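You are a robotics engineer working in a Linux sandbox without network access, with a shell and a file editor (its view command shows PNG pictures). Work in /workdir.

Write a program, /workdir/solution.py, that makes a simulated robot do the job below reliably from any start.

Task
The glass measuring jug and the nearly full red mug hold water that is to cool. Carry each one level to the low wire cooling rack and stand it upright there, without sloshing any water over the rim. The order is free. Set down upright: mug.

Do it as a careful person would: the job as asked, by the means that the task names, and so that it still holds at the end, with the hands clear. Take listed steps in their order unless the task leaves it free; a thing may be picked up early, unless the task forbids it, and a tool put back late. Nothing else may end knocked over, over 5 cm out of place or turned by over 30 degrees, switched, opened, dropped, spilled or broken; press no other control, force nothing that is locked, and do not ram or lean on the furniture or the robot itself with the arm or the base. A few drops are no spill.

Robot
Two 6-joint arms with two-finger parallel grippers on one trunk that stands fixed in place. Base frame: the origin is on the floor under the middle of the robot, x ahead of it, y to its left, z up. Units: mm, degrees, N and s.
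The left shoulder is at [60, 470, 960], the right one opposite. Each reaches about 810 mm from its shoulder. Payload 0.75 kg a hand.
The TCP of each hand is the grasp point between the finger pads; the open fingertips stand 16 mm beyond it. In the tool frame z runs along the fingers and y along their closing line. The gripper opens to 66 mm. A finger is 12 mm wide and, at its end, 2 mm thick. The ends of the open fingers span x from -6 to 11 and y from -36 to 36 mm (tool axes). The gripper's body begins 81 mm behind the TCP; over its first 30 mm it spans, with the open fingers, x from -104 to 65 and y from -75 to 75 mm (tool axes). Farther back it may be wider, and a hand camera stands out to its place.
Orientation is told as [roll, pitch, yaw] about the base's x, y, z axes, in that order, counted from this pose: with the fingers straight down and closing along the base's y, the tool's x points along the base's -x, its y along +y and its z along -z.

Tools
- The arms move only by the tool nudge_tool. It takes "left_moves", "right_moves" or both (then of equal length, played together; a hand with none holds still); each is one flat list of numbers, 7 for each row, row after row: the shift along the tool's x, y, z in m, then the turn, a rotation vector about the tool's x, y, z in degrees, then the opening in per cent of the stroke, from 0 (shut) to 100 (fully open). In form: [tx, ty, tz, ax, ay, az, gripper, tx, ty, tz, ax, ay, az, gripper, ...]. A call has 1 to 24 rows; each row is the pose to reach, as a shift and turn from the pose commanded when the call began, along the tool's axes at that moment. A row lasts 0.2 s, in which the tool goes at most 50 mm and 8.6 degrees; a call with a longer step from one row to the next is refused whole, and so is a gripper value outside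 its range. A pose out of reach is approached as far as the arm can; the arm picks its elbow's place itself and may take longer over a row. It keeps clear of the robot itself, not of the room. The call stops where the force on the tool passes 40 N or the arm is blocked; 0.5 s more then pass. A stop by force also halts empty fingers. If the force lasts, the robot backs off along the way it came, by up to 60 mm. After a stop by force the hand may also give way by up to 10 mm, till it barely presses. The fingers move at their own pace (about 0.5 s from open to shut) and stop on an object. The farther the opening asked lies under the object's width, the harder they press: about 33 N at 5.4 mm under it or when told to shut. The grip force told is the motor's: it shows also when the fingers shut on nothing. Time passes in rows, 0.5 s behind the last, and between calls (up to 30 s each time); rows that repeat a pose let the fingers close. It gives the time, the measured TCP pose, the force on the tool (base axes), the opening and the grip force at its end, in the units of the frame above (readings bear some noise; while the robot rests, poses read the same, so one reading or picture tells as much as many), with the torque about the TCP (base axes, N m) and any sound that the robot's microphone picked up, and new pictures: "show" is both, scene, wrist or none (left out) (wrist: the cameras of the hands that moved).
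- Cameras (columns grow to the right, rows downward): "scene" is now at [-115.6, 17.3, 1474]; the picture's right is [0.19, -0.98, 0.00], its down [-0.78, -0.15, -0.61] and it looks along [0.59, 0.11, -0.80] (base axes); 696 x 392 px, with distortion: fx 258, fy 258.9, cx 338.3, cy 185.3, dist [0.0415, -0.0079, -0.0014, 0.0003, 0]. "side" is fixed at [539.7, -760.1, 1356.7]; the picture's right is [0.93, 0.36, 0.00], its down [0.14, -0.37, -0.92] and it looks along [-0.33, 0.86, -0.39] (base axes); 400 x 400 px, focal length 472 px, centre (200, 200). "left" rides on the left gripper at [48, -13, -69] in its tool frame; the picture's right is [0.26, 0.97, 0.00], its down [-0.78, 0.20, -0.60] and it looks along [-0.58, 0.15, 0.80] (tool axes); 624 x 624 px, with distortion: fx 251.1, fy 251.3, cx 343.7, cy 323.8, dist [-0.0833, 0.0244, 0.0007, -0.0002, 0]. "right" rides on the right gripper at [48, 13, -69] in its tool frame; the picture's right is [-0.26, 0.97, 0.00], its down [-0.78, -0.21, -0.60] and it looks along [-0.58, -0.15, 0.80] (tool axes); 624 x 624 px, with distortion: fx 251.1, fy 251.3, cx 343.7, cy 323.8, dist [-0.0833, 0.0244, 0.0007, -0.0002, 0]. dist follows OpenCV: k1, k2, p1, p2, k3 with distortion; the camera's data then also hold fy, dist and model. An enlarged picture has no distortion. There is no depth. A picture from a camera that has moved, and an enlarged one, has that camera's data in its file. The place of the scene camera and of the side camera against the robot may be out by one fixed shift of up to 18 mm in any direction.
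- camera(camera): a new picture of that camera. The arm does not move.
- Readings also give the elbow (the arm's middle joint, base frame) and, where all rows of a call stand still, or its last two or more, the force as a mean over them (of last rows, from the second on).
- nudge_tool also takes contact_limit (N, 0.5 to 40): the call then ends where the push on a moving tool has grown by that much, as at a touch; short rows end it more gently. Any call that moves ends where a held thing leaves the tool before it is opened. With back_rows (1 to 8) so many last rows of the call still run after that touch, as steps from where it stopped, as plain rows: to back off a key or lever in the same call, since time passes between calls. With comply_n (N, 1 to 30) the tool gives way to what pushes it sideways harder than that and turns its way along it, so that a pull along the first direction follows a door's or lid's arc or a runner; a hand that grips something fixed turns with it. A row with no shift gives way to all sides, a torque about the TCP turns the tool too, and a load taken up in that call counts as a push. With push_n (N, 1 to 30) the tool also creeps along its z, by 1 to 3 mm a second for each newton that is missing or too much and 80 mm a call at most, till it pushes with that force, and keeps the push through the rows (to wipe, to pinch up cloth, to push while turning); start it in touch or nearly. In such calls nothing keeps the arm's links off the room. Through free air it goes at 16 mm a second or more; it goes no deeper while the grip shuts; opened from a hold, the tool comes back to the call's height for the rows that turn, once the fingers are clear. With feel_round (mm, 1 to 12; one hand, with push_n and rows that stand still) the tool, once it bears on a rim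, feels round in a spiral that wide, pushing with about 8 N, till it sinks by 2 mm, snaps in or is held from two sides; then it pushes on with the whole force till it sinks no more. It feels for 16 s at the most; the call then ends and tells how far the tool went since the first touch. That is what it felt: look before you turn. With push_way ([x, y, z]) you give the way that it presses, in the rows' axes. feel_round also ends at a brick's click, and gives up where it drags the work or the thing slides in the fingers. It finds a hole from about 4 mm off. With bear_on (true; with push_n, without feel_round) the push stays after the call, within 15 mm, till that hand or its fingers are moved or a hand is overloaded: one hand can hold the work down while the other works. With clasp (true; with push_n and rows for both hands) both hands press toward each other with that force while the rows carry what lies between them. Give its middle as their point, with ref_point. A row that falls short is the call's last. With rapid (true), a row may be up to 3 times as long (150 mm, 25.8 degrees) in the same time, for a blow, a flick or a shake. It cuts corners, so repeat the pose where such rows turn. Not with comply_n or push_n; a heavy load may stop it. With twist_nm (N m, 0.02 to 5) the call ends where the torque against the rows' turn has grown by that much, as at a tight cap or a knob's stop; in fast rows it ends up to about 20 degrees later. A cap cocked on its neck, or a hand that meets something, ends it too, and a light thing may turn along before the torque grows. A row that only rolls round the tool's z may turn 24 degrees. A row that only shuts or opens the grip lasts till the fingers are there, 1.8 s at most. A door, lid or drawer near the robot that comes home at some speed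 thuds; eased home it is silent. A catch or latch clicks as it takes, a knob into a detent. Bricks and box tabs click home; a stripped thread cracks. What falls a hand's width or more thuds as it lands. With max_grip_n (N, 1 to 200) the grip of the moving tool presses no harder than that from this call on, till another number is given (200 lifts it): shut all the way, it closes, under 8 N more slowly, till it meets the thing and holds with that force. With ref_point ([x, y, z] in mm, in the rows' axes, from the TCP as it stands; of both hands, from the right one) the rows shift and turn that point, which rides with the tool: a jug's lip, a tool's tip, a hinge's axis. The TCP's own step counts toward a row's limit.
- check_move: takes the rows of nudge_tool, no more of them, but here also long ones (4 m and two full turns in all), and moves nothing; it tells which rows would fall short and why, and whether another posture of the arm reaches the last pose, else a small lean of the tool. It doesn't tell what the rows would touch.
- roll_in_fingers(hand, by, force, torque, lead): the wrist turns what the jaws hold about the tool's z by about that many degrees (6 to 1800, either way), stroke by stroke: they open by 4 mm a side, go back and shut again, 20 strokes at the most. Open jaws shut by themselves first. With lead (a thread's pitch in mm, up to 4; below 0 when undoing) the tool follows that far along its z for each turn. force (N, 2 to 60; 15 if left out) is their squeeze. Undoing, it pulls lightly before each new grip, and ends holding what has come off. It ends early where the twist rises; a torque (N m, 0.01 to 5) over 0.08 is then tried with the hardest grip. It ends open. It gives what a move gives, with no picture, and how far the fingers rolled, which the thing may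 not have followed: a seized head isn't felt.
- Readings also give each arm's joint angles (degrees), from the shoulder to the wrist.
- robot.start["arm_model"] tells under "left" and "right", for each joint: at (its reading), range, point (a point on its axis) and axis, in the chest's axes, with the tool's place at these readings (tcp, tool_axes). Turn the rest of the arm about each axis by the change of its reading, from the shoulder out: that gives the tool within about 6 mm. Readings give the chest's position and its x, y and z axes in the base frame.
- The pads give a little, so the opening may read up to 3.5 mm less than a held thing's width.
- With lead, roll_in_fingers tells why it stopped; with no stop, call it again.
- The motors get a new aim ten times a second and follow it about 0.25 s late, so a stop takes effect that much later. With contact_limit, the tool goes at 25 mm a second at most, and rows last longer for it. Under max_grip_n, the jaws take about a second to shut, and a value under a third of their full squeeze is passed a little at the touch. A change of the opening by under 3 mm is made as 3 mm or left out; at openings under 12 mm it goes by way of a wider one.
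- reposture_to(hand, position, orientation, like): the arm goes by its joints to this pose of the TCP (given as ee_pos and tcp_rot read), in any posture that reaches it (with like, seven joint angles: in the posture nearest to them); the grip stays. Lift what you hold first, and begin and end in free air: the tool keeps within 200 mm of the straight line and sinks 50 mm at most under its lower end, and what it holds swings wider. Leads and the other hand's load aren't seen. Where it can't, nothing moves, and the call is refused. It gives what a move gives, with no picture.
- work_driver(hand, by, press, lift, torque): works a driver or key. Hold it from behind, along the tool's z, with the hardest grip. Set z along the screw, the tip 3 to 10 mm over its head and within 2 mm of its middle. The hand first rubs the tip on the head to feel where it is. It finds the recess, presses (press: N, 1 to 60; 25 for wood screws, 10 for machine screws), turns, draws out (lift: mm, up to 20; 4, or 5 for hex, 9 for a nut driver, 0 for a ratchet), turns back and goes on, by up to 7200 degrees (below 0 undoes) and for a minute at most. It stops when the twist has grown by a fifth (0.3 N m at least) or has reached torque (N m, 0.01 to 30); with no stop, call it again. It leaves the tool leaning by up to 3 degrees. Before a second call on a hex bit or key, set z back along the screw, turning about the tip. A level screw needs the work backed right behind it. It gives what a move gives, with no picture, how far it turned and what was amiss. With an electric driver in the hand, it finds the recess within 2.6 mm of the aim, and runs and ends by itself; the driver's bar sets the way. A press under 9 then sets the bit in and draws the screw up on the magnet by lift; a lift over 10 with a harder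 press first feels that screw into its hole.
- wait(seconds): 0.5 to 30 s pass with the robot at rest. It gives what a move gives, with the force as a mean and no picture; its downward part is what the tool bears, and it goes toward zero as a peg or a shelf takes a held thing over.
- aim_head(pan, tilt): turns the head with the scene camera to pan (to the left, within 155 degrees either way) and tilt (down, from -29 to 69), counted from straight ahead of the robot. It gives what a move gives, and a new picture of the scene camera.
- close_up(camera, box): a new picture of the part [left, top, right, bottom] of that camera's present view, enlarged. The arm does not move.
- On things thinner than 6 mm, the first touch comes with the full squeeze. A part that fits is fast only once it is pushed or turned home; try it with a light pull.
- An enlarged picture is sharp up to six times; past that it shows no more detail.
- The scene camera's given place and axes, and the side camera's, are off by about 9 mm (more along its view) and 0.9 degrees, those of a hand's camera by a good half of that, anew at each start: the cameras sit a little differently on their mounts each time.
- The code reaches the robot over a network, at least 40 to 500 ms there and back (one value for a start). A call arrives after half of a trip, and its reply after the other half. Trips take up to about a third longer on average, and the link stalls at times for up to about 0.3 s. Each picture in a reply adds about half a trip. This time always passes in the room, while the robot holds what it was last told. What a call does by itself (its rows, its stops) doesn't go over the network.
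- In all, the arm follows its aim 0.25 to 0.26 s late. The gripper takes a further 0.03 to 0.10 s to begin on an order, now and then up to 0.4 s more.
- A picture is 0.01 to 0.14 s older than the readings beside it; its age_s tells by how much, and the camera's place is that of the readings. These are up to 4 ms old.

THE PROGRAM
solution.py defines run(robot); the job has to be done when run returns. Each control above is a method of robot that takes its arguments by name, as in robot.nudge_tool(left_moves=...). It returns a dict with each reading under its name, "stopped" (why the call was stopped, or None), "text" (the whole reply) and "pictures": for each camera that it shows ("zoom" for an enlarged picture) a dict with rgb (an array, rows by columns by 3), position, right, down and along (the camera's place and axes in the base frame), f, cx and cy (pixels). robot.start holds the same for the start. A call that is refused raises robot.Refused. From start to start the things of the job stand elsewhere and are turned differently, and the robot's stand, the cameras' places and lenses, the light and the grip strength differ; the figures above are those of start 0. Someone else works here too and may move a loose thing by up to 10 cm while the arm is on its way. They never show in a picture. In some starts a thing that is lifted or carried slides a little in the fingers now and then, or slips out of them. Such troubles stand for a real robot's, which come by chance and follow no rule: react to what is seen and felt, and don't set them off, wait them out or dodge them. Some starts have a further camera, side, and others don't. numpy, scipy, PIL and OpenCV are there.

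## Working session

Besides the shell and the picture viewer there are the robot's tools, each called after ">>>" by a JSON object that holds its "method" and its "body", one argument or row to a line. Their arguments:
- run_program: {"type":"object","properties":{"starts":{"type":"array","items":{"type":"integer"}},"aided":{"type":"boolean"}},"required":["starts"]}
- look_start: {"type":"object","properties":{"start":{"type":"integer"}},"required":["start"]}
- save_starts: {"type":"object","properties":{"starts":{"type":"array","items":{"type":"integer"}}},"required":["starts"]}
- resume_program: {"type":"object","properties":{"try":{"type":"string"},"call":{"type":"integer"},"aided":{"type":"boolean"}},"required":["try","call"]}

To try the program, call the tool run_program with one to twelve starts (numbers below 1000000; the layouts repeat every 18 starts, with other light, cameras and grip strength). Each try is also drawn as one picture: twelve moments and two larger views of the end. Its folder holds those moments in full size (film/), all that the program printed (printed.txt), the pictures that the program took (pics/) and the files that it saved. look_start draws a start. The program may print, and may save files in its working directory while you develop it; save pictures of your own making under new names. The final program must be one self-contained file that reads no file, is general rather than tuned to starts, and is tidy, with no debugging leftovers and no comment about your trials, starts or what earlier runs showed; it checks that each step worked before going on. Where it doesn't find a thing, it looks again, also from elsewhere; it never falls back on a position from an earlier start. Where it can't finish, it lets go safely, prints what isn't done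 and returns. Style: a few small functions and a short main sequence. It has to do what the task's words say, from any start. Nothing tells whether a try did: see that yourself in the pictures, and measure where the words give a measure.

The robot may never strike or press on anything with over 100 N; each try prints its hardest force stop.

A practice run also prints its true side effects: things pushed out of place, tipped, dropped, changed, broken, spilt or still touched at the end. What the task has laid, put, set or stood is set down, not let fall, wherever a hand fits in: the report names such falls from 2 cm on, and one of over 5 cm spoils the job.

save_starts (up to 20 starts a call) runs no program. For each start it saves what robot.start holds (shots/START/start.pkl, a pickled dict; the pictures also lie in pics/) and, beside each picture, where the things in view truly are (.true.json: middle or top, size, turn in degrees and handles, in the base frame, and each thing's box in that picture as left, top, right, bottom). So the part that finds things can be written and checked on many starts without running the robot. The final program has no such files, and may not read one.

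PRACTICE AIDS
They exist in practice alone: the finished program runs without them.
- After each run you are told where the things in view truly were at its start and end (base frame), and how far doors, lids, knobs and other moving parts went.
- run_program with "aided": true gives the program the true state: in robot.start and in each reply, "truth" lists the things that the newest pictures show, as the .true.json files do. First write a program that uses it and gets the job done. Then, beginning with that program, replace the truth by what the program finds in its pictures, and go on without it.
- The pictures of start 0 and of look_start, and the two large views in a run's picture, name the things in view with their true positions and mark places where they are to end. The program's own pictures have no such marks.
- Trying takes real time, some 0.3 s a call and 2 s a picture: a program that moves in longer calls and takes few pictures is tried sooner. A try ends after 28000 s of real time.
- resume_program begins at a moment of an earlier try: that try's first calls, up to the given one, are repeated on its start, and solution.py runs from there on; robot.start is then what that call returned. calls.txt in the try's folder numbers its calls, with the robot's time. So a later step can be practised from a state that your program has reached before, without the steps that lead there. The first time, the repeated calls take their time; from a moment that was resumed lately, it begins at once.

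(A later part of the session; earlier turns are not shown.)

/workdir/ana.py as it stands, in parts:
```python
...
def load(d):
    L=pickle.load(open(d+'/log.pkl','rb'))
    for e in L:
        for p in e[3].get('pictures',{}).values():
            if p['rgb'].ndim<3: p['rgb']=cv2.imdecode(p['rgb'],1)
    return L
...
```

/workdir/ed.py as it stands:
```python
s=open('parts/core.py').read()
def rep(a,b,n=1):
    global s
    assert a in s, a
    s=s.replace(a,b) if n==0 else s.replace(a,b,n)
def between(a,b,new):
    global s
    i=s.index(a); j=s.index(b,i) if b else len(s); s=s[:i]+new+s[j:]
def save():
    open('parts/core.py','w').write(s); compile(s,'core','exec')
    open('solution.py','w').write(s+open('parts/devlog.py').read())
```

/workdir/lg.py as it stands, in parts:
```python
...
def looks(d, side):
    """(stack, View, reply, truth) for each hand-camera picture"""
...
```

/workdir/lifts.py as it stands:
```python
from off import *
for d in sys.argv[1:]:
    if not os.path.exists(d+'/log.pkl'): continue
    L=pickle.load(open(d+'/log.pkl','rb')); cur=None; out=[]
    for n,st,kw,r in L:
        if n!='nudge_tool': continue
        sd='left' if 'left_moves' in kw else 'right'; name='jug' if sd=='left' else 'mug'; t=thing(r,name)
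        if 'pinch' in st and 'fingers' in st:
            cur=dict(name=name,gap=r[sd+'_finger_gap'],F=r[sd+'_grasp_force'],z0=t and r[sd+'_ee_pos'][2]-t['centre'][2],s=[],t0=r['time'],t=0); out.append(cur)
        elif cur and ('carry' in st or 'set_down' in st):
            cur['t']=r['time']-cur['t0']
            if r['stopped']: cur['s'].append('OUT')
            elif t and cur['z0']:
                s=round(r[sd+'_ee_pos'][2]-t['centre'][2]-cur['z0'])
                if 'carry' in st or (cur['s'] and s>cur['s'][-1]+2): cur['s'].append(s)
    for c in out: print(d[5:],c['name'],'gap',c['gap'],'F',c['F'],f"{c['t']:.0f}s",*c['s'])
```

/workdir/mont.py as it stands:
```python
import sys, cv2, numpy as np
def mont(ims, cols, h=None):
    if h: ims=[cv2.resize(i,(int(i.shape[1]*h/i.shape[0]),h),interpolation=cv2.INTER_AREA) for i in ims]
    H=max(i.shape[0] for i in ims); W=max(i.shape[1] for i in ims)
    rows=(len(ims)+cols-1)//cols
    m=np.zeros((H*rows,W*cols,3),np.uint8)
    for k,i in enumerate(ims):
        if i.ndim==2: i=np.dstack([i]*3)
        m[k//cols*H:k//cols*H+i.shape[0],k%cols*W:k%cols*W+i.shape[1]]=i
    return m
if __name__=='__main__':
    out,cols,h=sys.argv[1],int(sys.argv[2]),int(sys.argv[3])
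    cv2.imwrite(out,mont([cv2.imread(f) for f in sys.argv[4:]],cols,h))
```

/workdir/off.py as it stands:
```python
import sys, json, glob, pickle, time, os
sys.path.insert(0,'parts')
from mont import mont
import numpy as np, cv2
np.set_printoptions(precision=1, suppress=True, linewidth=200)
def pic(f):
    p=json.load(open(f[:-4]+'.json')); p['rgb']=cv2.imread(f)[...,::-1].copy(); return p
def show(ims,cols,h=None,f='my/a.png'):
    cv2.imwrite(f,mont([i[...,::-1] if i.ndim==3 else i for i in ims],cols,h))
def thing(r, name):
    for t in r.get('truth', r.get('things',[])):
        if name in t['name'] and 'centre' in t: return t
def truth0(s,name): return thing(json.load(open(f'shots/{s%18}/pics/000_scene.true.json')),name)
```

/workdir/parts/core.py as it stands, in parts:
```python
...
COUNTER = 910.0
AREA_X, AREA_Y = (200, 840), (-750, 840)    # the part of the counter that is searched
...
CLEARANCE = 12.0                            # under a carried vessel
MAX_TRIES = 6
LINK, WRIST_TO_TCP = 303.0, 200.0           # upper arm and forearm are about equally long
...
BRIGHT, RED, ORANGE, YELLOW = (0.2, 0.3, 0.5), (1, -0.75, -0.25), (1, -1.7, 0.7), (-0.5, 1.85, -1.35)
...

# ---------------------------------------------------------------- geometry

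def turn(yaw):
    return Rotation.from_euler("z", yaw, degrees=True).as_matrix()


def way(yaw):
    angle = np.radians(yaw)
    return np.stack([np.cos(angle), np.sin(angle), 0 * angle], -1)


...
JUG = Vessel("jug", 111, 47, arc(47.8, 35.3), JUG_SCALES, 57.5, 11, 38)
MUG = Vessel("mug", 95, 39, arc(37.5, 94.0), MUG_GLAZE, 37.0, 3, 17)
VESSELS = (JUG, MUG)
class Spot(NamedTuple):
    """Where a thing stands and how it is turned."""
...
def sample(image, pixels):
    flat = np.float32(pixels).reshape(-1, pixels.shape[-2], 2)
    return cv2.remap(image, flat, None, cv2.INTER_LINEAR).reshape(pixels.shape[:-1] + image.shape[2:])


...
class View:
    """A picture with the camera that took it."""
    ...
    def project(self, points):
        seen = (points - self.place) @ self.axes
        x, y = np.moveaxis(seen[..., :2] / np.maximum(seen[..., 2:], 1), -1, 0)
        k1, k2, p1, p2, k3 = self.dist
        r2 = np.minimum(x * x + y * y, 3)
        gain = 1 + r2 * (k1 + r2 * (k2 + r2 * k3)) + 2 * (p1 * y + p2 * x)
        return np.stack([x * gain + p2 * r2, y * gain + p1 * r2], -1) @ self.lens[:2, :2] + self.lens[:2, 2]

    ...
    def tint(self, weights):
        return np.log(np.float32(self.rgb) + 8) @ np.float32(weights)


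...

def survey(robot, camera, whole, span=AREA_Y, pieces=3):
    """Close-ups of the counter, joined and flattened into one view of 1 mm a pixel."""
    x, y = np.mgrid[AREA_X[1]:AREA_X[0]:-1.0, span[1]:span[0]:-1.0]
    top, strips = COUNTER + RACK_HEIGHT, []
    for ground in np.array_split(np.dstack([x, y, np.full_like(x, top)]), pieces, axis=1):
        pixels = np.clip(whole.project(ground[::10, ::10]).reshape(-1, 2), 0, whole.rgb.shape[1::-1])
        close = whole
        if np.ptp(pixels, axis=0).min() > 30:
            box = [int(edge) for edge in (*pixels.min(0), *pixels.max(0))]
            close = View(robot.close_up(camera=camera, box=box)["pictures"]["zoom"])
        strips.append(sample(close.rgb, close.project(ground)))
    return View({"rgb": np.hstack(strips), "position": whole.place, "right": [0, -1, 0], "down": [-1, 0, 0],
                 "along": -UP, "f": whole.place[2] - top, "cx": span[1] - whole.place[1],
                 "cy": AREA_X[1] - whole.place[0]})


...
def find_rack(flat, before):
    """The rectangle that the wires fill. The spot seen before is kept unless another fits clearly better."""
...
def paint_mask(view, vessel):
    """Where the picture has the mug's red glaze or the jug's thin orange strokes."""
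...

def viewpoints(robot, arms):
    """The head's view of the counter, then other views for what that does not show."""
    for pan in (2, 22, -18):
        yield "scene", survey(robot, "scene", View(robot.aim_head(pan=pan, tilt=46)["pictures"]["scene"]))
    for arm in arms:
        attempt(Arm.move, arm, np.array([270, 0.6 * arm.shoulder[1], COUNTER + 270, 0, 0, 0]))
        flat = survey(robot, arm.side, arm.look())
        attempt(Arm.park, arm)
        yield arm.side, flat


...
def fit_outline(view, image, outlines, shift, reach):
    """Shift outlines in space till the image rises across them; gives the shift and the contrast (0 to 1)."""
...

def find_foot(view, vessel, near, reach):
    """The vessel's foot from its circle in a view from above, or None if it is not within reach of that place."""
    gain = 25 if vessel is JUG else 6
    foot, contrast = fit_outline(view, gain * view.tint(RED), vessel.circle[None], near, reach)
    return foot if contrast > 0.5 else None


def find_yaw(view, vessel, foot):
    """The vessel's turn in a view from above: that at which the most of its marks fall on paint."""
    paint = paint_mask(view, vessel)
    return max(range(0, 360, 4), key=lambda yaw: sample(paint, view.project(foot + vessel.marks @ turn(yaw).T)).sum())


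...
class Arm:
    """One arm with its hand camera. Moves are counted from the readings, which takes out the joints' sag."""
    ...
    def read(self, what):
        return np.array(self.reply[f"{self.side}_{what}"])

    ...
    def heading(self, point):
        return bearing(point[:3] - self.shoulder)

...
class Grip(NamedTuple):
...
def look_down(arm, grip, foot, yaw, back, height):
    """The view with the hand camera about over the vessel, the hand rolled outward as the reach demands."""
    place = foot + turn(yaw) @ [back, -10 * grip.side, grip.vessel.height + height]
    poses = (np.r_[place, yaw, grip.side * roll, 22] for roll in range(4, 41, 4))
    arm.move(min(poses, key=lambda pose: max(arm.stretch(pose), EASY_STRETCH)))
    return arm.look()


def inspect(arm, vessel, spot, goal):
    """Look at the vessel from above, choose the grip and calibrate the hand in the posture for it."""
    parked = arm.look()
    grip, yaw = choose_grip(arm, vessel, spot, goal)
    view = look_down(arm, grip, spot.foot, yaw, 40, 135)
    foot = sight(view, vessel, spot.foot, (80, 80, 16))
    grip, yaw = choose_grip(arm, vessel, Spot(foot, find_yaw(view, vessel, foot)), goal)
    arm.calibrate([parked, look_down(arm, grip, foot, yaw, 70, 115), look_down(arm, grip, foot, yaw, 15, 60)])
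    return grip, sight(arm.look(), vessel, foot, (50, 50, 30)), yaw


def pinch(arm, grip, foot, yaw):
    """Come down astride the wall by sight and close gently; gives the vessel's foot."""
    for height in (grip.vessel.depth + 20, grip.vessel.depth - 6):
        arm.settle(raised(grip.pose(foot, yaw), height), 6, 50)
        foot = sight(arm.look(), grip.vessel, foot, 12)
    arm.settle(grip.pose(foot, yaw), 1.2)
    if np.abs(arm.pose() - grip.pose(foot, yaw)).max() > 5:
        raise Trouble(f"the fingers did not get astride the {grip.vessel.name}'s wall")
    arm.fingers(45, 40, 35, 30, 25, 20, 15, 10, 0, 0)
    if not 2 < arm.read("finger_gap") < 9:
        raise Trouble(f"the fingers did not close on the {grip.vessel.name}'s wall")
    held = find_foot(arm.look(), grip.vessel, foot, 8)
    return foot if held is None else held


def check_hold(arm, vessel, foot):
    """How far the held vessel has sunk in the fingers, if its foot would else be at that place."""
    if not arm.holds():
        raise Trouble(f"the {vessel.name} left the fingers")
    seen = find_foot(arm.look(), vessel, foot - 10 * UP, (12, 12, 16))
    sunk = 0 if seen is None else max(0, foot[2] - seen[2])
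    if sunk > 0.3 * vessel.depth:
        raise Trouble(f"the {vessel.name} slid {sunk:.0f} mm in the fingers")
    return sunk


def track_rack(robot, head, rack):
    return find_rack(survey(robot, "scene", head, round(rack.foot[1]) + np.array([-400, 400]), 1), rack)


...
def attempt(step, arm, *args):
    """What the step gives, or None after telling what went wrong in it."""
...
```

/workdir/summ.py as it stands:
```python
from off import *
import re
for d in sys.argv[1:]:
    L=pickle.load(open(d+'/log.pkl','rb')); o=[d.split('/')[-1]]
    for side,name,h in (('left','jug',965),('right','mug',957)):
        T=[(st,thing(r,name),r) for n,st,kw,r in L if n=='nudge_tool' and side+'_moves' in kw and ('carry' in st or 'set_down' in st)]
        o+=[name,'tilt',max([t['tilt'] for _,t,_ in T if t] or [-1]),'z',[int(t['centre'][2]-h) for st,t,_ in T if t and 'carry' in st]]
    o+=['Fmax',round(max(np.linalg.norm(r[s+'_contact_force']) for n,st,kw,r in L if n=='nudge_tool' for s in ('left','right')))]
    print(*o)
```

>>> {"method": "run_program", "body": {
  "starts": [14,16,3,11,12,7],
  "aided": true
}}

```text
start 14: the program ran to its end; ended at 421 s after 238 calls; force stops 0; side effects: none; picture: runs/016_start14/film.png
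truly, at the start (base frame, mm): glass measuring jug middle [437.0, 417.0, 965.0], turned 34.0 degrees; cooling rack top [450.0, 50.0, 928.0], turned -90.0 degrees; mug middle [388.0, -315.0, 957.0], turned -174.0 degrees; cooling rack middle [450.0, 50.0, 919.0], turned -90.0 degrees
truly, at the end (base frame, mm): glass measuring jug middle [373.0, 160.0, 983.0], turned 35.0 degrees; cooling rack top [450.0, 50.0, 928.0], turned -90.0 degrees; mug middle [374.0, -34.0, 975.0], turned 175.0 degrees
truly, parts that move: stand mixer whisk turns from 0 (shut) to 360 (open) degrees: 0 at the start, 0 to 0 on the way, 0 at the end; stand mixer speed dial turns from 0 (shut) to 180 (open) degrees: 0 at the start, 0 to 0 on the way, 0 at the end; near left burner knob turns from 0 (shut) to 200 (open) degrees: 0 at the start, 0 to 0 on the way, 0 at the end
transfer: stopped in row 8 (right hand): the held thing left the tool; the commanded pose is now the measured one
transfer: the mug slid 6 mm in the fingers
transfer: the mug slid 5 mm in the fingers
transfer: the mug slid 12 mm in the fingers

start 16: the program ran to its end; ended at 128 s after 87 calls; force stops 0; side effects: none; picture: runs/016_start16/film.png
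truly, at the start (base frame, mm): glass measuring jug middle [350.0, 535.0, 965.0], turned -78.0 degrees; cooling rack top [400.0, 140.0, 928.0], turned 73.0 degrees; mug middle [308.0, -159.0, 957.0], turned 175.0 degrees; cooling rack middle [400.0, 140.0, 919.0], turned 73.0 degrees; near left burner knob middle [621.0, -569.0, 926.0], turned to 0.0 degrees (shut 0.0, open 200.0); milk pan middle [710.0, -365.0, 973.0], turned 45.0 degrees
truly, at the end (base frame, mm): glass measuring jug middle [416.0, 291.0, 983.0], turned -85.0 degrees; cooling rack top [400.0, 140.0, 928.0], turned 73.0 degrees; mug middle [342.0, 69.0, 975.0], turned -169.0 degrees; near left burner knob middle [621.0, -569.0, 926.0], turned to 0.0 degrees (shut 0.0, open 200.0); clear bowl cover middle [710.0, 641.0, 1142.0], turned -90.0 degrees; stand mixer whisk middle [710.0, 647.0, 1314.0], turned to 0.0 degrees (shut 0.0, open 360.0); steel mixer bowl middle [718.0, 616.0, 1029.0], turned -71.0 degrees
truly, parts that move: near left burner knob turns from 0 (shut) to 200 (open) degrees: 0 at the start, 0 to 0 on the way, 0 at the end; stand mixer whisk turns from 0 (shut) to 360 (open) degrees: 0 at the start, 0 to 0 on the way, 0 at the end

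start 3: the program ran to its end; ended at 166 s after 96 calls; force stops 0; side effects: none; picture: runs/016_start3/film.png
truly, at the start (base frame, mm): glass measuring jug middle [392.0, 449.0, 965.0], turned 135.0 degrees; cooling rack top [403.0, 30.0, 928.0], turned -87.0 degrees; mug middle [467.0, -265.0, 957.0], turned -5.0 degrees; cooling rack middle [403.0, 30.0, 919.0], turned -87.0 degrees
truly, at the end (base frame, mm): glass measuring jug middle [347.0, 121.0, 983.0], turned 75.0 degrees; cooling rack top [403.0, 30.0, 928.0], turned -87.0 degrees; mug middle [374.0, -68.0, 975.0], turned -3.0 degrees; clear bowl cover middle [710.0, 591.0, 1142.0], turned -90.0 degrees; near left burner knob middle [621.0, -619.0, 926.0], turned to 0.0 degrees (shut 0.0, open 200.0); stand mixer whisk middle [710.0, 597.0, 1314.0], turned to 0.0 degrees (shut 0.0, open 360.0); steel mixer bowl middle [718.0, 566.0, 1029.0], turned -71.0 degrees; milk pan middle [710.0, -415.0, 973.0], turned 45.0 degrees
truly, parts that move: stand mixer whisk turns from 0 (shut) to 360 (open) degrees: 0 at the start, 0 to 0 on the way, 0 at the end; near left burner knob turns from 0 (shut) to 200 (open) degrees: 0 at the start, 0 to 0 on the way, 0 at the end; stand mixer speed dial turns from 0 (shut) to 180 (open) degrees: 0 at the start, 0 to 0 on the way, 0 at the end; near right burner knob turns from 0 (shut) to 200 (open) degrees: 0 at the start, 0 to 0 on the way, 0 at the end

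start 11: the program ran to its end; ended at 121 s after 88 calls; force stops 0; side effects: none; picture: runs/016_start11/film.png
truly, at the start (base frame, mm): glass measuring jug middle [446.0, 316.0, 965.0], turned 82.0 degrees; cooling rack top [394.0, -42.0, 928.0], turned -74.0 degrees; mug middle [311.0, -346.0, 957.0], turned -86.0 degrees; cooling rack middle [394.0, -42.0, 919.0], turned -74.0 degrees
truly, at the end (base frame, mm): glass measuring jug middle [327.0, 23.0, 983.0], turned 70.0 degrees; cooling rack top [394.0, -42.0, 928.0], turned -74.0 degrees; mug middle [390.0, -179.0, 975.0], turned -80.0 degrees; stand mixer speed dial middle [655.0, 712.0, 1080.0], turned to 0.0 degrees (shut 0.0, open 180.0); clear bowl cover middle [710.0, 491.0, 1142.0], turned -90.0 degrees; milk pan middle [710.0, -515.0, 973.0], turned 45.0 degrees; stand mixer whisk middle [710.0, 497.0, 1314.0], turned to 0.0 degrees (shut 0.0, open 360.0); near left burner knob middle [621.0, -719.0, 926.0], turned to 0.0 degrees (shut 0.0, open 200.0); steel mixer bowl middle [719.0, 466.0, 1029.0], turned -71.0 degrees
truly, parts that move: stand mixer speed dial turns from 0 (shut) to 180 (open) degrees: 0 at the start, 0 to 0 on the way, 0 at the end; stand mixer whisk turns from 0 (shut) to 360 (open) degrees: 0 at the start, 0 to 0 on the way, 0 at the end; near left burner knob turns from 0 (shut) to 200 (open) degrees: 0 at the start, 0 to 0 on the way, 0 at the end; stand mixer head turns from 0 (shut) to 58 (open) degrees: 58 at the start, 58 to 58 on the way, 58 at the end

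start 12: the program ran to its end; ended at 256 s after 133 calls; force stops 0; side effects: none; picture: runs/016_start12/film.png
truly, at the start (base frame, mm): glass measuring jug middle [398.0, 459.0, 965.0], turned -13.0 degrees; cooling rack top [397.0, -25.0, 928.0], turned 85.0 degrees; mug middle [363.0, -299.0, 957.0], turned 9.0 degrees; cooling rack middle [397.0, -25.0, 919.0], turned 85.0 degrees
truly, at the end (base frame, mm): glass measuring jug middle [358.0, 85.0, 983.0], turned -116.0 degrees; cooling rack top [397.0, -25.0, 928.0], turned 85.0 degrees; mug middle [347.0, -124.0, 975.0], turned 3.0 degrees; clear bowl cover middle [710.0, 541.0, 1142.0], turned -90.0 degrees; near left burner knob middle [621.0, -669.0, 926.0], turned to 0.0 degrees (shut 0.0, open 200.0); stand mixer speed dial middle [655.0, 762.0, 1080.0], turned to 0.0 degrees (shut 0.0, open 180.0); stand mixer whisk middle [710.0, 547.0, 1314.0], turned to 0.0 degrees (shut 0.0, open 360.0); milk pan middle [710.0, -465.0, 973.0], turned 45.0 degrees; steel mixer bowl middle [719.0, 516.0, 1029.0], turned -71.0 degrees
truly, parts that move: stand mixer speed dial turns from 0 (shut) to 180 (open) degrees: 0 at the start, 0 to 0 on the way, 0 at the end; stand mixer whisk turns from 0 (shut) to 360 (open) degrees: 0 at the start, 0 to 0 on the way, 0 at the end; near left burner knob turns from 0 (shut) to 200 (open) degrees: 0 at the start, 0 to 0 on the way, 0 at the end
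transfer: the jug slid 22 mm in the fingers

start 7: the program ran to its end; ended at 138 s after 93 calls; force stops 0; side effects: none; picture: runs/016_start7/film.png
truly, at the start (base frame, mm): glass measuring jug middle [458.0, 317.0, 965.0], turned 63.0 degrees; cooling rack top [453.0, -72.0, 928.0], turned -99.0 degrees; mug middle [523.0, -404.0, 957.0], turned 74.0 degrees; cooling rack middle [453.0, -72.0, 919.0], turned -99.0 degrees; stand mixer plug middle [640.0, 828.0, 1090.0], turned 0.0 degrees; stand mixer speed dial middle [705.0, 662.0, 1080.0], turned to 0.0 degrees (shut 0.0, open 180.0)
truly, at the end (base frame, mm): glass measuring jug middle [430.0, 20.0, 983.0], turned 62.0 degrees; cooling rack top [453.0, -72.0, 928.0], turned -99.0 degrees; mug middle [402.0, -148.0, 975.0], turned 87.0 degrees; stand mixer speed dial middle [705.0, 662.0, 1080.0], turned to 0.0 degrees (shut 0.0, open 180.0); stand mixer plug middle [640.0, 828.0, 1090.0], turned 0.0 degrees
truly, parts that move: stand mixer speed dial turns from 0 (shut) to 180 (open) degrees: 0 at the start, 0 to 0 on the way, 0 at the end; stand mixer whisk turns from 0 (shut) to 360 (open) degrees: 0 at the start, 0 to 0 on the way, 0 at the end; stand mixer head turns from 0 (shut) to 58 (open) degrees: 58 at the start, 58 to 58 on the way, 58 at the end; near left burner knob turns from 0 (shut) to 200 (open) degrees: 0 at the start, 0 to 0 on the way, 0 at the end; near right burner knob turns from 0 (shut) to 200 (open) degrees: 0 at the start, 0 to 0 on the way, 0 at the end
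```

```bash
cd /workdir && python3 lifts.py runs/016_* | sort -k2,2 -s; python3 summ.py runs/016_*
```

```text
016_start11 jug gap 5.0 F 22.2 22s 1 1 0 -1
016_start12 jug gap 4.9 F 24.2 17s 2 2 20
016_start12 jug gap 5.1 F 23.8 32s 0 0 4 5 7
016_start14 jug gap 4.3 F 21.3 26s 1 0 1 1
016_start16 jug gap 3.8 F 22.8 18s 2 2 2
016_start3 jug gap 4.0 F 31.1 27s 0 0 -1 -1 -2
016_start7 jug gap 5.3 F 23.7 21s 2 1 1 0 0
016_start11 mug gap 4.0 F 22.0 16s 1 1 1
016_start12 mug gap 4.1 F 23.4 24s 0 0 0
016_start14 mug gap 4.7 F 20.6 6s 1 OUT
016_start14 mug gap 5.0 F 21.1 18s 5 5
016_start14 mug gap 5.4 F 20.6 14s 4
016_start14 mug gap 5.4 F 20.7 10s 12
016_start14 mug gap 5.4 F 20.9 21s 0 1 0 1
016_start16 mug gap 7.9 F 23.7 15s 4 5 5 8
016_start3 mug gap 5.2 F 31.4 26s 1 0 0 -1
016_start7 mug gap 5.3 F 23.8 23s 1 0 0 0
016_start11 jug tilt 4 z [6, 10, 15, 35] mug tilt 2 z [6, 11, 29] Fmax 24
016_start12 jug tilt 4 z [4, 9, 1, 6, 11, 12, 9, 25] mug tilt 2 z [9, 15, 31] Fmax 25
016_start14 jug tilt 3 z [8, 12, 15, 34] mug tilt 5 z [8, 0, 4, 7, 5, 2, 9, 10, 16, 26] Fmax 26
016_start16 jug tilt 2 z [9, 15, 30] mug tilt 5 z [1, 6, 14, 20] Fmax 28
016_start3 jug tilt 4 z [8, 14, 14, 15, 32] mug tilt 1 z [8, 11, 12, 35] Fmax 26
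016_start7 jug tilt 2 z [7, 10, 15, 12, 26] mug tilt 1 z [6, 11, 13, 36] Fmax 31
```

```bash
cd /workdir && python3 - <<'E'
from ed import *
rep("sunk > 0.3 * vessel.depth","sunk > 4 + vessel.depth / 5")
rep("MAX_TRIES = 6","MAX_TRIES = 10")
rep('if not 2 < arm.read("finger_gap") < 9:','if not 2 < arm.read("finger_gap") < 11:')
save()
E
cat > parts/test_recover.py <<'E'

_ft, _fv, _calls = find_things, find_vessel, [0, 0]
def find_vessel(flat, vessel, rack):
    _calls[1] += 1
    return _fv(flat, vessel, rack) if _calls[1] > 6 else None
def find_things(robot, arms, rack, left_at):
    rack, spots = _ft(robot, arms, rack, left_at)
    _calls[0] += 1
    print(rack, spots)
    if _calls[0] == 1:
        spots['jug'] = spots['jug']._replace(foot=spots['jug'].foot + [60, 95, 0])
    if _calls[0] == 2:
        rack = rack._replace(foot=rack.foot + [50, -85, 0])
    if _calls[0] == 3:
        spots['mug'] = spots['mug']._replace(foot=spots['mug'].foot + [-60, -60, 0])
    return rack, spots
E
cat parts/core.py parts/test_recover.py parts/devlog.py > solution.py
```

```text
(no output)
```

>>> {"method": "run_program", "body": {
  "starts": [1,13],
  "aided": true
}}

```text
start 1: the program ran to its end; ended at 194 s after 123 calls; force stops 0; side effects: none; picture: runs/017_start1/film.png
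truly, at the start (base frame, mm): glass measuring jug middle [365.0, 503.0, 965.0], turned 108.0 degrees; cooling rack top [374.0, 133.0, 928.0], turned -85.0 degrees; mug middle [440.0, -171.0, 957.0], turned -123.0 degrees; cooling rack middle [374.0, 133.0, 919.0], turned -85.0 degrees; near left burner knob middle [621.0, -569.0, 926.0], turned to 0.0 degrees (shut 0.0, open 200.0); milk pan middle [710.0, -365.0, 973.0], turned 45.0 degrees
truly, at the end (base frame, mm): glass measuring jug middle [303.0, 221.0, 983.0], turned 79.0 degrees; cooling rack top [374.0, 133.0, 928.0], turned -85.0 degrees; mug middle [315.0, 17.0, 975.0], turned -104.0 degrees; near left burner knob middle [621.0, -569.0, 926.0], turned to 0.0 degrees (shut 0.0, open 200.0); clear bowl cover middle [710.0, 641.0, 1142.0], turned -90.0 degrees; stand mixer whisk middle [710.0, 647.0, 1314.0], turned to 0.0 degrees (shut 0.0, open 360.0); steel mixer bowl middle [718.0, 616.0, 1029.0], turned -71.0 degrees
truly, parts that move: near left burner knob turns from 0 (shut) to 200 (open) degrees: 0 at the start, 0 to 0 on the way, 0 at the end; stand mixer whisk turns from 0 (shut) to 360 (open) degrees: 0 at the start, 0 to 0 on the way, 0 at the end; stand mixer speed dial turns from 0 (shut) to 180 (open) degrees: 0 at the start, 0 to 0 on the way, 0 at the end
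Spot(foot=array([351.8, 139.4, 910. ]), yaw=np.float64(96.25)) {'jug': Spot(foot=array([ 415.4, -169.9,  910. ]), yaw=8), 'mug': None}
transfer: the jug is not where it was seen
Spot(foot=array([351.8, 139.4, 910. ]), yaw=np.float64(96.25)) {'jug': Spot(foot=array([334.2, 514.8, 910. ]), yaw=288), 'mug': Spot(foot=array([ 435.1, -137.4,  910. ]), yaw=232)}
Spot(foot=array([353. , 137.8, 910. ]), yaw=np.float64(96.25)) {'jug': Spot(foot=array([302.4, 243.7, 939.4]), yaw=240), 'mug': Spot(foot=array([ 435.1, -137.4,  910. ]), yaw=232)}
Spot(foot=array([353. , 137.8, 910. ]), yaw=np.float64(96.25)) {'jug': Spot(foot=array([302.4, 243.7, 939.4]), yaw=240), 'mug': Spot(foot=array([321.6,  33.1, 928.6]), yaw=256)}

start 13: the program ran to its end; ended at 197 s after 126 calls; force stops 0; side effects: none; picture: runs/017_start13/film.png
truly, at the start (base frame, mm): glass measuring jug middle [425.0, 399.0, 965.0], turned 107.0 degrees; cooling rack top [383.0, 66.0, 928.0], turned 97.0 degrees; mug middle [310.0, -273.0, 957.0], turned -56.0 degrees; cooling rack middle [383.0, 66.0, 919.0], turned 97.0 degrees
truly, at the end (base frame, mm): glass measuring jug middle [337.0, 162.0, 983.0], turned 83.0 degrees; cooling rack top [383.0, 66.0, 928.0], turned 96.0 degrees; mug middle [382.0, -42.0, 975.0], turned -64.0 degrees; clear bowl cover middle [710.0, 591.0, 1142.0], turned -90.0 degrees; near left burner knob middle [621.0, -619.0, 926.0], turned to 0.0 degrees (shut 0.0, open 200.0); stand mixer whisk middle [710.0, 597.0, 1314.0], turned to 0.0 degrees (shut 0.0, open 360.0); steel mixer bowl middle [718.0, 566.0, 1029.0], turned -71.0 degrees; milk pan middle [710.0, -415.0, 973.0], turned 45.0 degrees
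truly, parts that move: stand mixer whisk turns from 0 (shut) to 360 (open) degrees: 0 at the start, 0 to 0 on the way, 0 at the end; near left burner knob turns from 0 (shut) to 200 (open) degrees: 0 at the start, 0 to 0 on the way, 0 at the end; stand mixer speed dial turns from 0 (shut) to 180 (open) degrees: 0 at the start, 0 to 0 on the way, 0 at the end; stand mixer head turns from 0 (shut) to 58 (open) degrees: 58 at the start, 58 to 58 on the way, 58 at the end
Spot(foot=array([398.2,  76. , 910. ]), yaw=np.float64(97.5)) {'jug': Spot(foot=array([ 309.4, -261.5,  910. ]), yaw=32), 'mug': None}
transfer: the jug is not where it was seen
Spot(foot=array([398.2,  76. , 910. ]), yaw=np.float64(97.5)) {'jug': Spot(foot=array([436. , 446.1, 910. ]), yaw=288), 'mug': Spot(foot=array([ 313.5, -251.5,  910. ]), yaw=144)}
Spot(foot=array([397.6,  77. , 910. ]), yaw=np.float64(97.5)) {'jug': Spot(foot=array([341.9, 171.8, 929.4]), yaw=244), 'mug': Spot(foot=array([ 313.5, -251.5,  910. ]), yaw=144)}
Spot(foot=array([397.6,  77. , 910. ]), yaw=np.float64(97.5)) {'jug': Spot(foot=array([341.9, 171.8, 929.4]), yaw=244), 'mug': Spot(foot=array([372.4, -27.8, 933.2]), yaw=224)}
```

```bash
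cd /workdir && cat lg.py; python3 summ.py runs/017_*; grep -c . runs/017_start13/notes.txt; python3 - <<'E'
from off import *
L=pickle.load(open('runs/017_start13/log.pkl','rb')); last=None
for i,(n,st,kw,r) in enumerate(L):
    t=thing(r,'rack')
    if t and (t['centre'],t['yaw'])!=last: last=(t['centre'],t['yaw']); print(i+1,st,last)
E
```

```text
from off import *
from core import *
def looks(d, side):
    """(stack, View, reply, truth) for each hand-camera picture"""
    L=pickle.load(open(d+'/log.pkl','rb')); files=sorted(glob.glob(f'{d}/pics/*_{side}.png'))[1:]
    C=[];last={}
    for n,st,kw,r in L:
        last={**last,**r}
        if n=='camera' and kw['camera']==side: C.append((st,last))
    return [(st,View(pic(f)),r,thing(r,'jug' if side=='left' else 'mug')) for (st,r),f in zip(C,files)]
017_start1 jug tilt 4 z [7, 5, 32] mug tilt 5 z [6, 11, 24] Fmax 28
017_start13 jug tilt 5 z [9, 11, 17, 36] mug tilt 2 z [9, 12, 13, 28] Fmax 28
125
1 ['attempt', 'park', 'settle', 'move'] ([383.0, 66.0, 919.0], 97.0)
69 ['attempt', 'let_go', 'set_down', 'move'] ([383.0, 66.0, 919.0], 96.0)
```

```bash
cd /workdir && cat > t9.py <<'E'
from lg import *
from multiprocessing import Pool
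def share(view,v,foot):
    paint=paint_mask(view,v)
    return max(sample(paint, view.project(foot + v.marks @ turn(yaw).T)).mean() for yaw in range(0,360,4))
def one(d):
    out=[]
    for side,v,w in (('left',JUG,MUG),('right',MUG,JUG)):
        LL=looks(d,side)
        pick=[x for x in LL if 'look_down' in x[0]][:1]+[x for x in LL if 'let_go' in x[0]][-1:]
        for st,view,r,t in pick:
            if not t: continue
            near=np.r_[t['centre'][:2],t['centre'][2]-v.height/2]
            o=[v.name,'hover' if 'look_down' in st else 'letgo']
            for u in (v,w):
                f,c=fit_outline(view,(25 if u is JUG else 6)*view.tint(RED),u.circle[None],near,(60,60,14))
                o+=[round(float(c),2),round(float(share(view,u,f)),3)]
            out.append(o)
    return out
if __name__=='__main__':
    R=sum(Pool(4).map(one,sorted(glob.glob('runs/01[123]_*'))),[])
    for k in (('jug','hover'),('jug','letgo'),('mug','hover'),('mug','letgo')):
        A=np.array([o[2:] for o in R if tuple(o[:2])==k]); np.set_printoptions(precision=2)
        print(k); print(' c',np.sort(A[:,0])); print(' share',np.sort(A[:,1])); print(' other c',np.sort(A[:,2])); print(' other share',np.sort(A[:,3]))
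E
OMP_NUM_THREADS=1 python3 t9.py
```

```text
('jug', 'hover')
 c [0.96 0.96 0.97 0.97 0.97 0.97 0.98 0.98 0.98 0.98 0.98 0.98 0.98 0.98 0.99 0.99 0.99 0.99 0.99 0.99 0.99 0.99 0.99]
 share [0.01 0.05 0.07 0.07 0.08 0.09 0.1  0.11 0.11 0.11 0.11 0.12 0.12 0.15 0.15 0.16 0.17 0.18 0.18 0.19 0.19 0.2  0.24]
 other c [0.48 0.5  0.51 0.54 0.54 0.54 0.54 0.54 0.54 0.55 0.55 0.56 0.57 0.59 0.6  0.6  0.6  0.6  0.6  0.6  0.61 0.61 0.62]
 other share [0. 0. 0. 0. 0. 0. 0. 0. 0. 0. 0. 0. 0. 0. 0. 0. 0. 0. 0. 0. 0. 0. 0.]
('jug', 'letgo')
 c [0.61 0.62 0.67 0.67 0.68 0.69 0.69 0.69 0.69 0.7  0.7  0.72 0.76 0.76 0.79 0.81 0.84 0.99]
 share [0.04 0.05 0.06 0.07 0.1  0.15 0.15 0.19 0.19 0.21 0.26 0.29 0.3  0.3  0.3  0.31 0.34 0.38]
 other c [0.14 0.15 0.18 0.19 0.21 0.22 0.23 0.27 0.28 0.28 0.29 0.3  0.31 0.35 0.37 0.42 0.45 0.59]
 other share [0. 0. 0. 0. 0. 0. 0. 0. 0. 0. 0. 0. 0. 0. 0. 0. 0. 0.]
('mug', 'hover')
 c [0.81 0.82 0.86 0.87 0.87 0.87 0.91 0.91 0.91 0.91 0.92 0.92 0.92 0.93 0.93 0.93 0.94 0.96 0.96 0.96 0.96]
 share [0.03 0.03 0.03 0.03 0.03 0.03 0.03 0.03 0.03 0.03 0.03 0.03 0.04 0.04 0.04 0.04 0.04 0.04 0.04 0.04 0.06]
 other c [0.97 0.98 0.99 1.   1.   1.   1.   1.   1.   1.   1.   1.   1.   1.   1.   1.   1.   1.   1.   1.   1.  ]
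 other share [0.3  0.31 0.31 0.32 0.32 0.32 0.32 0.32 0.33 0.33 0.34 0.34 0.34 0.34 0.34 0.34 0.34 0.34 0.34 0.34 0.42]
('mug', 'letgo')
 c [0.48 0.54 0.64 0.66 0.67 0.67 0.68 0.69 0.69 0.7  0.7  0.71 0.71 0.72 0.72 0.73 0.77 0.87]
 share [0.   0.   0.02 0.03 0.04 0.05 0.06 0.07 0.11 0.11 0.12 0.12 0.15 0.17 0.18 0.18 0.3  0.32]
 other c [0.56 0.57 0.61 0.63 0.63 0.64 0.65 0.65 0.66 0.67 0.68 0.68 0.69 0.7  0.71 0.74 0.77 0.99]
 other share [0.15 0.15 0.16 0.19 0.2  0.2  0.22 0.28 0.3  0.37 0.38 0.38 0.42 0.5  0.51 0.53 0.54 0.54]
```

```bash
cd /workdir && cat > t10.py <<'E'
from lg import *
from multiprocessing import Pool
class R:
    def __init__(s,p): s.p=p
    def close_up(s,camera,box): return {'pictures':{'zoom':s.p}}
def one(d):
    out=[]
    for side,v,w in (('left',JUG,MUG),('right',MUG,JUG)):
        f=sorted(glob.glob(f'{d}/pics/*_{side}.png'))
        if len(f)<2: continue
        p=pic(f[1]); flat=survey(R(p),side,View(p)); t=truth0(int(d.split('start')[1]),v.name)
        ax=np.array(t['centre'])+(20 if v is JUG else -19)*way(t['yaw'])
        a,b=find_vessel(flat,v,None),find_vessel(flat,w,None)
        out.append(f"{d[5:]} {v.name} {a and (a.foot-ax)[:2]} other {b and b.foot[:2]} rack {(lambda r:r and r.foot[:2]-truth0(int(d.split('start')[1]),'rack')['centre'][:2])(find_rack(flat,None))}")
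        cv2.imwrite(f'my/f_{d[5:]}_{side}.png',flat.rgb[...,::-1])
    return out
if __name__=='__main__':
    print('\n'.join(sum(Pool(4).map(one,sorted(glob.glob('runs/012_*'))),[])))
E
OMP_NUM_THREADS=1 python3 t10.py; python3 mont.py my/a.png 2 320 my/f_012_start1[0-2]_*.png
```

```text
012_start10 jug [12.3 16.6] other None rack None
012_start10 mug None other [ 496.1 -263.1] rack None
012_start11 jug [-259.6   -3.1] other None rack None
012_start11 mug [ -0.1 -22.1] other None rack None
012_start12 jug None other None rack None
012_start12 mug [21.9 35.5] other None rack None
012_start13 jug [-233.5  -20.8] other None rack None
012_start13 mug None other [ 187.7 -411. ] rack None
012_start14 jug [  2.2 -22. ] other None rack None
012_start14 mug [ 4.  18.6] other None rack None
012_start16 jug [ 3.9 -7.9] other None rack None
012_start16 mug None other None rack None
012_start17 jug None other None rack None
012_start17 mug None other None rack None
012_start5 jug [ 11.6 -18.9] other None rack None
012_start5 mug None other None rack None
012_start6 jug [-47.3  -3.8] other None rack None
012_start6 mug [32.  36.1] other None rack None
012_start7 jug [-0.2 -8.4] other None rack None
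012_start7 mug None other None rack None
012_start8 jug None other None rack None
012_start8 mug None other [ 603.7 -286.3] rack None
012_start9 jug [ 12.2 -25.8] other None rack None
012_start9 mug None other None rack None
```

View /workdir/my/a.png

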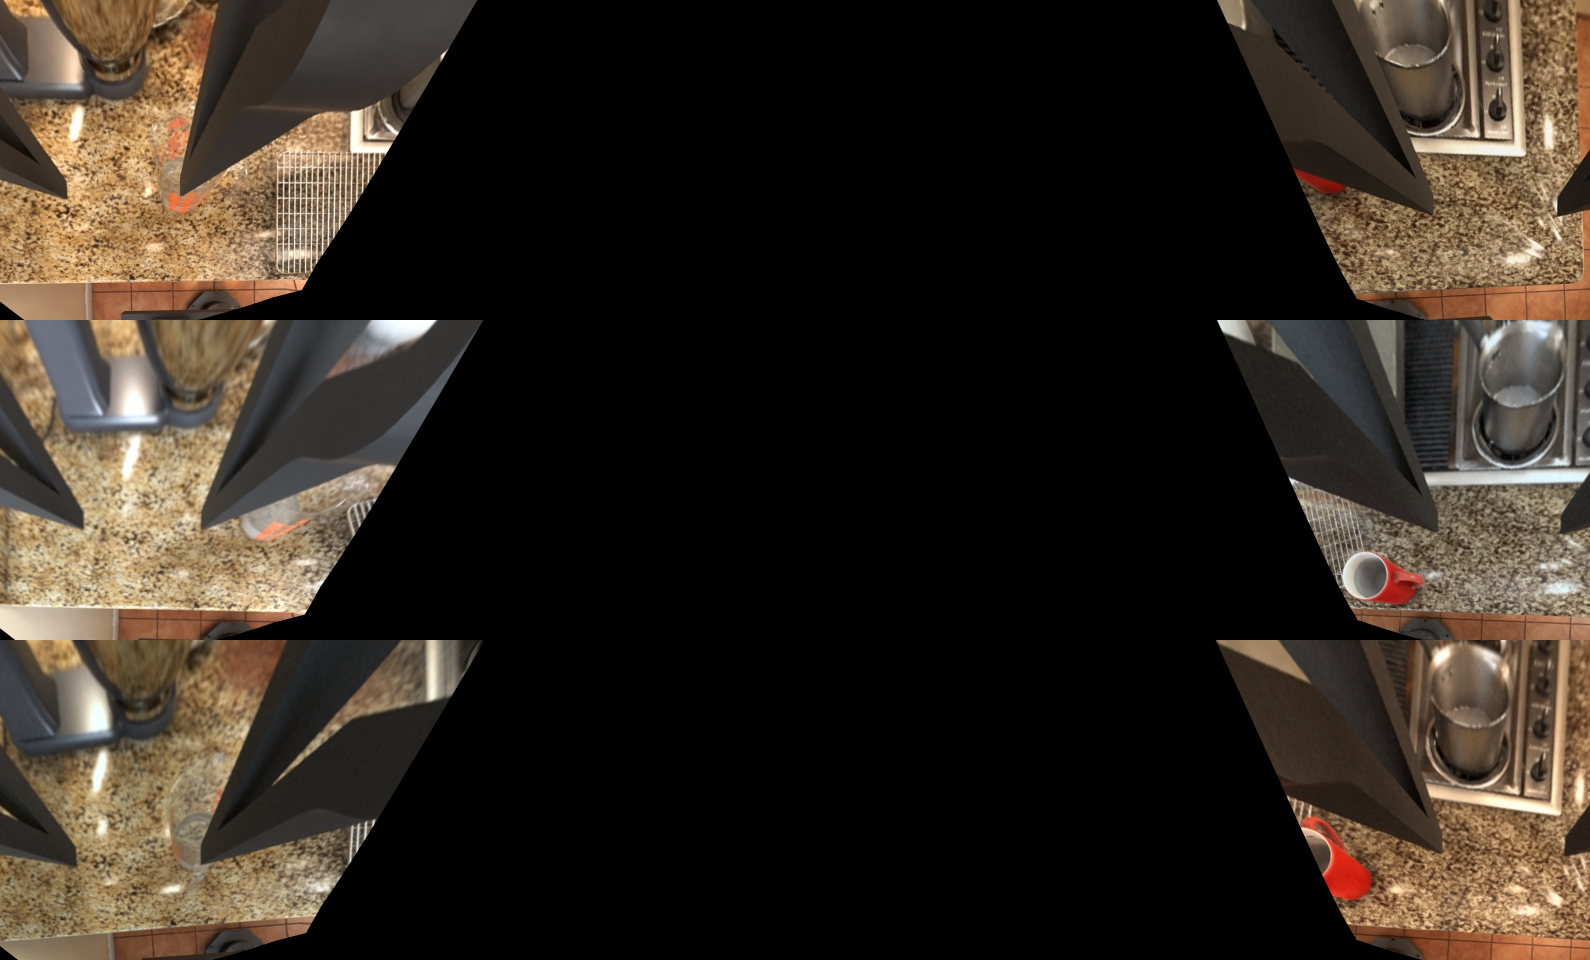

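```bash
cd /workdir && python3 - <<'E'
from ed import *
between("def viewpoints(","# ------",'')
rep('def survey(robot, camera, whole, span=AREA_Y, pieces=3):\n    """Close-ups of the counter,','def survey(robot, whole, span=AREA_Y, pieces=3):\n    """The head\'s close-ups of the counter,')
rep("camera=camera, box","camera=\"scene\", box")
rep('survey(robot, "scene", head,','survey(robot, head,')
rep('''def find_foot(view, vessel, near, reach):''','''def find_foot(view, vessel, near, reach, least_contrast=0.5):''')
rep("contrast > 0.5 else","contrast > least_contrast else")
rep('''def inspect(''','''def search(arm, vessel):
    """Look for the vessel from above, over that arm's half of the counter. The mug's rim could pass for the jug."""
    side, reach = np.sign(arm.shoulder[1]), (160, 100, 10)
    for y in (480, 320, 160):
        below = np.array([420, side * y, COUNTER + 9])
        view = look_down(arm, Grip(JUG, -side, 0), below, arm.heading(below) + side * 90, 40, 135)
        foot = find_foot(view, vessel, below, reach, 0.72)
        if foot is not None and (vessel is MUG or find_foot(view, MUG, foot, 40, 0.72) is None):
            return Spot(foot, find_yaw(view, vessel, foot))
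    return None


def find_things(robot, arms, rack, left_at):
    """The rack's spot and the vessels' spots by name. Each counts as where the hand left it unless seen elsewhere."""
    spots = dict(left_at)
    for pan in (2, 22, -18):
        flat = survey(robot, View(robot.aim_head(pan=pan, tilt=46)["pictures"]["scene"]))
        rack = find_rack(flat, rack)
        for vessel in VESSELS:
            known, seen = spots[vessel.name], find_vessel(flat, vessel, rack)
            if not known or (seen and np.linalg.norm(seen.foot - known.foot) > 70):
                spots[vessel.name] = seen
        if rack and all(spots.values()):
            return rack, spots
    for arm in arms:
        for vessel in VESSELS:
            spots[vessel.name] = spots[vessel.name] or attempt(search, arm, vessel)
        attempt(Arm.park, arm)
    return rack, spots


def inspect(''')
save()
E
sed -i 's/^    if _calls\[0\] == 1:/    if _calls[0] == 1 and spots["jug"]:/' parts/test_recover.py
cat parts/core.py parts/test_recover.py parts/devlog.py > solution.py
```

```text
(no output)
```

>>> {"method": "run_program", "body": {
  "starts": [1,13,17],
  "aided": true
}}

```text
start 1: the program ran to its end; ended at 222 s after 127 calls; force stops 0; side effects: none; picture: runs/018_start1/film.png
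truly, at the start (base frame, mm): glass measuring jug middle [365.0, 503.0, 965.0], turned 108.0 degrees; cooling rack top [374.0, 133.0, 928.0], turned -85.0 degrees; mug middle [440.0, -171.0, 957.0], turned -123.0 degrees; cooling rack middle [374.0, 133.0, 919.0], turned -85.0 degrees; near left burner knob middle [621.0, -569.0, 926.0], turned to 0.0 degrees (shut 0.0, open 200.0); milk pan middle [710.0, -365.0, 973.0], turned 45.0 degrees
truly, at the end (base frame, mm): glass measuring jug middle [302.0, 221.0, 983.0], turned 74.0 degrees; cooling rack top [374.0, 133.0, 928.0], turned -85.0 degrees; mug middle [315.0, 14.0, 975.0], turned -105.0 degrees; near left burner knob middle [621.0, -569.0, 926.0], turned to 0.0 degrees (shut 0.0, open 200.0); clear bowl cover middle [710.0, 641.0, 1142.0], turned -90.0 degrees; stand mixer whisk middle [710.0, 647.0, 1314.0], turned to 0.0 degrees (shut 0.0, open 360.0); steel mixer bowl middle [718.0, 616.0, 1029.0], turned -71.0 degrees
truly, parts that move: near left burner knob turns from 0 (shut) to 200 (open) degrees: 0 at the start, 0 to 0 on the way, 0 at the end; stand mixer whisk turns from 0 (shut) to 360 (open) degrees: 0 at the start, 0 to 0 on the way, 0 at the end; stand mixer speed dial turns from 0 (shut) to 180 (open) degrees: 0 at the start, 0 to 0 on the way, 0 at the end; near right burner knob turns from 0 (shut) to 200 (open) degrees: 0 at the start, 0 to 0 on the way, 0 at the end; stand mixer head turns from 0 (shut) to 58 (open) degrees: 58 at the start, 58 to 58 on the way, 58 at the end
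Spot(foot=array([351.8, 138.8, 910. ]), yaw=np.float64(96.25)) {'jug': Spot(foot=array([347.4, 509.6, 912. ]), yaw=284), 'mug': None}
transfer: the jug is not where it was seen
Spot(foot=array([351.8, 138.8, 910. ]), yaw=np.float64(96.25)) {'jug': Spot(foot=array([333.3, 514.9, 910. ]), yaw=288), 'mug': Spot(foot=array([ 435.1, -137.4,  910. ]), yaw=232)}
Spot(foot=array([353. , 138.4, 910. ]), yaw=np.float64(96.25)) {'jug': Spot(foot=array([304.4, 243.9, 937.4]), yaw=236), 'mug': Spot(foot=array([ 435.1, -137.4,  910. ]), yaw=232)}
Spot(foot=array([353. , 138.4, 910. ]), yaw=np.float64(96.25)) {'jug': Spot(foot=array([304.4, 243.9, 937.4]), yaw=236), 'mug': Spot(foot=array([322.5,  29.4, 929.2]), yaw=256)}

start 13: the program ran to its end; ended at 210 s after 119 calls; force stops 0; side effects: none; picture: runs/018_start13/film.png
truly, at the start (base frame, mm): glass measuring jug middle [425.0, 399.0, 965.0], turned 107.0 degrees; cooling rack top [383.0, 66.0, 928.0], turned 97.0 degrees; mug middle [310.0, -273.0, 957.0], turned -56.0 degrees; cooling rack middle [383.0, 66.0, 919.0], turned 97.0 degrees
truly, at the end (base frame, mm): glass measuring jug middle [336.0, 163.0, 983.0], turned 88.0 degrees; cooling rack top [383.0, 66.0, 928.0], turned 97.0 degrees; mug middle [380.0, -45.0, 975.0], turned -61.0 degrees; clear bowl cover middle [710.0, 591.0, 1142.0], turned -90.0 degrees; near left burner knob middle [621.0, -619.0, 926.0], turned to 0.0 degrees (shut 0.0, open 200.0); stand mixer whisk middle [710.0, 597.0, 1314.0], turned to 0.0 degrees (shut 0.0, open 360.0); steel mixer bowl middle [718.0, 566.0, 1029.0], turned -71.0 degrees
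truly, parts that move: stand mixer whisk turns from 0 (shut) to 360 (open) degrees: 0 at the start, 0 to 0 on the way, 0 at the end; near left burner knob turns from 0 (shut) to 200 (open) degrees: 0 at the start, 0 to 0 on the way, 0 at the end; near right burner knob turns from 0 (shut) to 200 (open) degrees: 0 at the start, 0 to 0 on the way, 0 at the end; stand mixer speed dial turns from 0 (shut) to 180 (open) degrees: 0 at the start, 0 to 0 on the way, 0 at the end; stand mixer head turns from 0 (shut) to 58 (open) degrees: 58 at the start, 58 to 58 on the way, 58 at the end
Spot(foot=array([398.2,  76. , 910. ]), yaw=np.float64(97.5)) {'jug': Spot(foot=array([418.2, 436. , 905.2]), yaw=288), 'mug': Spot(foot=array([ 297.4, -265.2,  912.8]), yaw=308)}
transfer: the jug is not where it was seen
Spot(foot=array([398.2,  76. , 910. ]), yaw=np.float64(97.5)) {'jug': Spot(foot=array([436., 446., 910.]), yaw=288), 'mug': Spot(foot=array([ 313.5, -251.5,  910. ]), yaw=144)}
Spot(foot=array([398.2,  76.6, 910. ]), yaw=np.float64(97.5)) {'jug': Spot(foot=array([338.3, 172.8, 930. ]), yaw=244), 'mug': Spot(foot=array([ 313.5, -251.5,  910. ]), yaw=144)}
Spot(foot=array([398.2,  76.6, 910. ]), yaw=np.float64(97.5)) {'jug': Spot(foot=array([338.3, 172.8, 930. ]), yaw=244), 'mug': Spot(foot=array([370.9, -31.4, 933.6]), yaw=76)}

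start 17: the program ran to its end; ended at 335 s after 170 calls; force stops 0; side effects: none; picture: runs/018_start17/film.png
truly, at the start (base frame, mm): glass measuring jug middle [550.0, 345.0, 965.0], turned -111.0 degrees; cooling rack top [468.0, -15.0, 928.0], turned -92.0 degrees; mug middle [455.0, -329.0, 957.0], turned 27.0 degrees; cooling rack middle [468.0, -15.0, 919.0], turned -92.0 degrees
truly, at the end (base frame, mm): glass measuring jug middle [418.0, 111.0, 983.0], turned -110.0 degrees; cooling rack top [468.0, -15.0, 928.0], turned -92.0 degrees; mug middle [416.0, -66.0, 975.0], turned 90.0 degrees
truly, parts that move: stand mixer speed dial turns from 0 (shut) to 180 (open) degrees: 0 at the start, 0 to 0 on the way, 0 at the end; stand mixer whisk turns from 0 (shut) to 360 (open) degrees: 0 at the start, 0 to 0 on the way, 0 at the end; near left burner knob turns from 0 (shut) to 200 (open) degrees: 0 at the start, 0 to 0 on the way, 0 at the end; stand mixer head turns from 0 (shut) to 58 (open) degrees: 58 at the start, 58 to 58 on the way, 58 at the end
Spot(foot=array([460.8,   3.8, 910. ]), yaw=np.float64(88.25)) {'jug': None, 'mug': Spot(foot=array([ 427. , -328. ,  920.8]), yaw=28)}
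Spot(foot=array([460.8,   3.8, 910. ]), yaw=np.float64(88.25)) {'jug': Spot(foot=array([559.5, 359.3, 910. ]), yaw=72), 'mug': Spot(foot=array([414.5, -96.1, 933.8]), yaw=80)}
Spot(foot=array([460.2,   4.2, 910. ]), yaw=np.float64(88.0)) {'jug': Spot(foot=array([409.7,  88.4, 927.2]), yaw=68), 'mug': Spot(foot=array([414.5, -96.1, 933.8]), yaw=80)}
transfer: the mug slid 8 mm in the fingers
Spot(foot=array([460.2,   4.2, 910. ]), yaw=np.float64(88.0)) {'jug': Spot(foot=array([409.7,  88.4, 927.2]), yaw=68), 'mug': Spot(foot=array([417.1, -92.4, 932.6]), yaw=84)}
```

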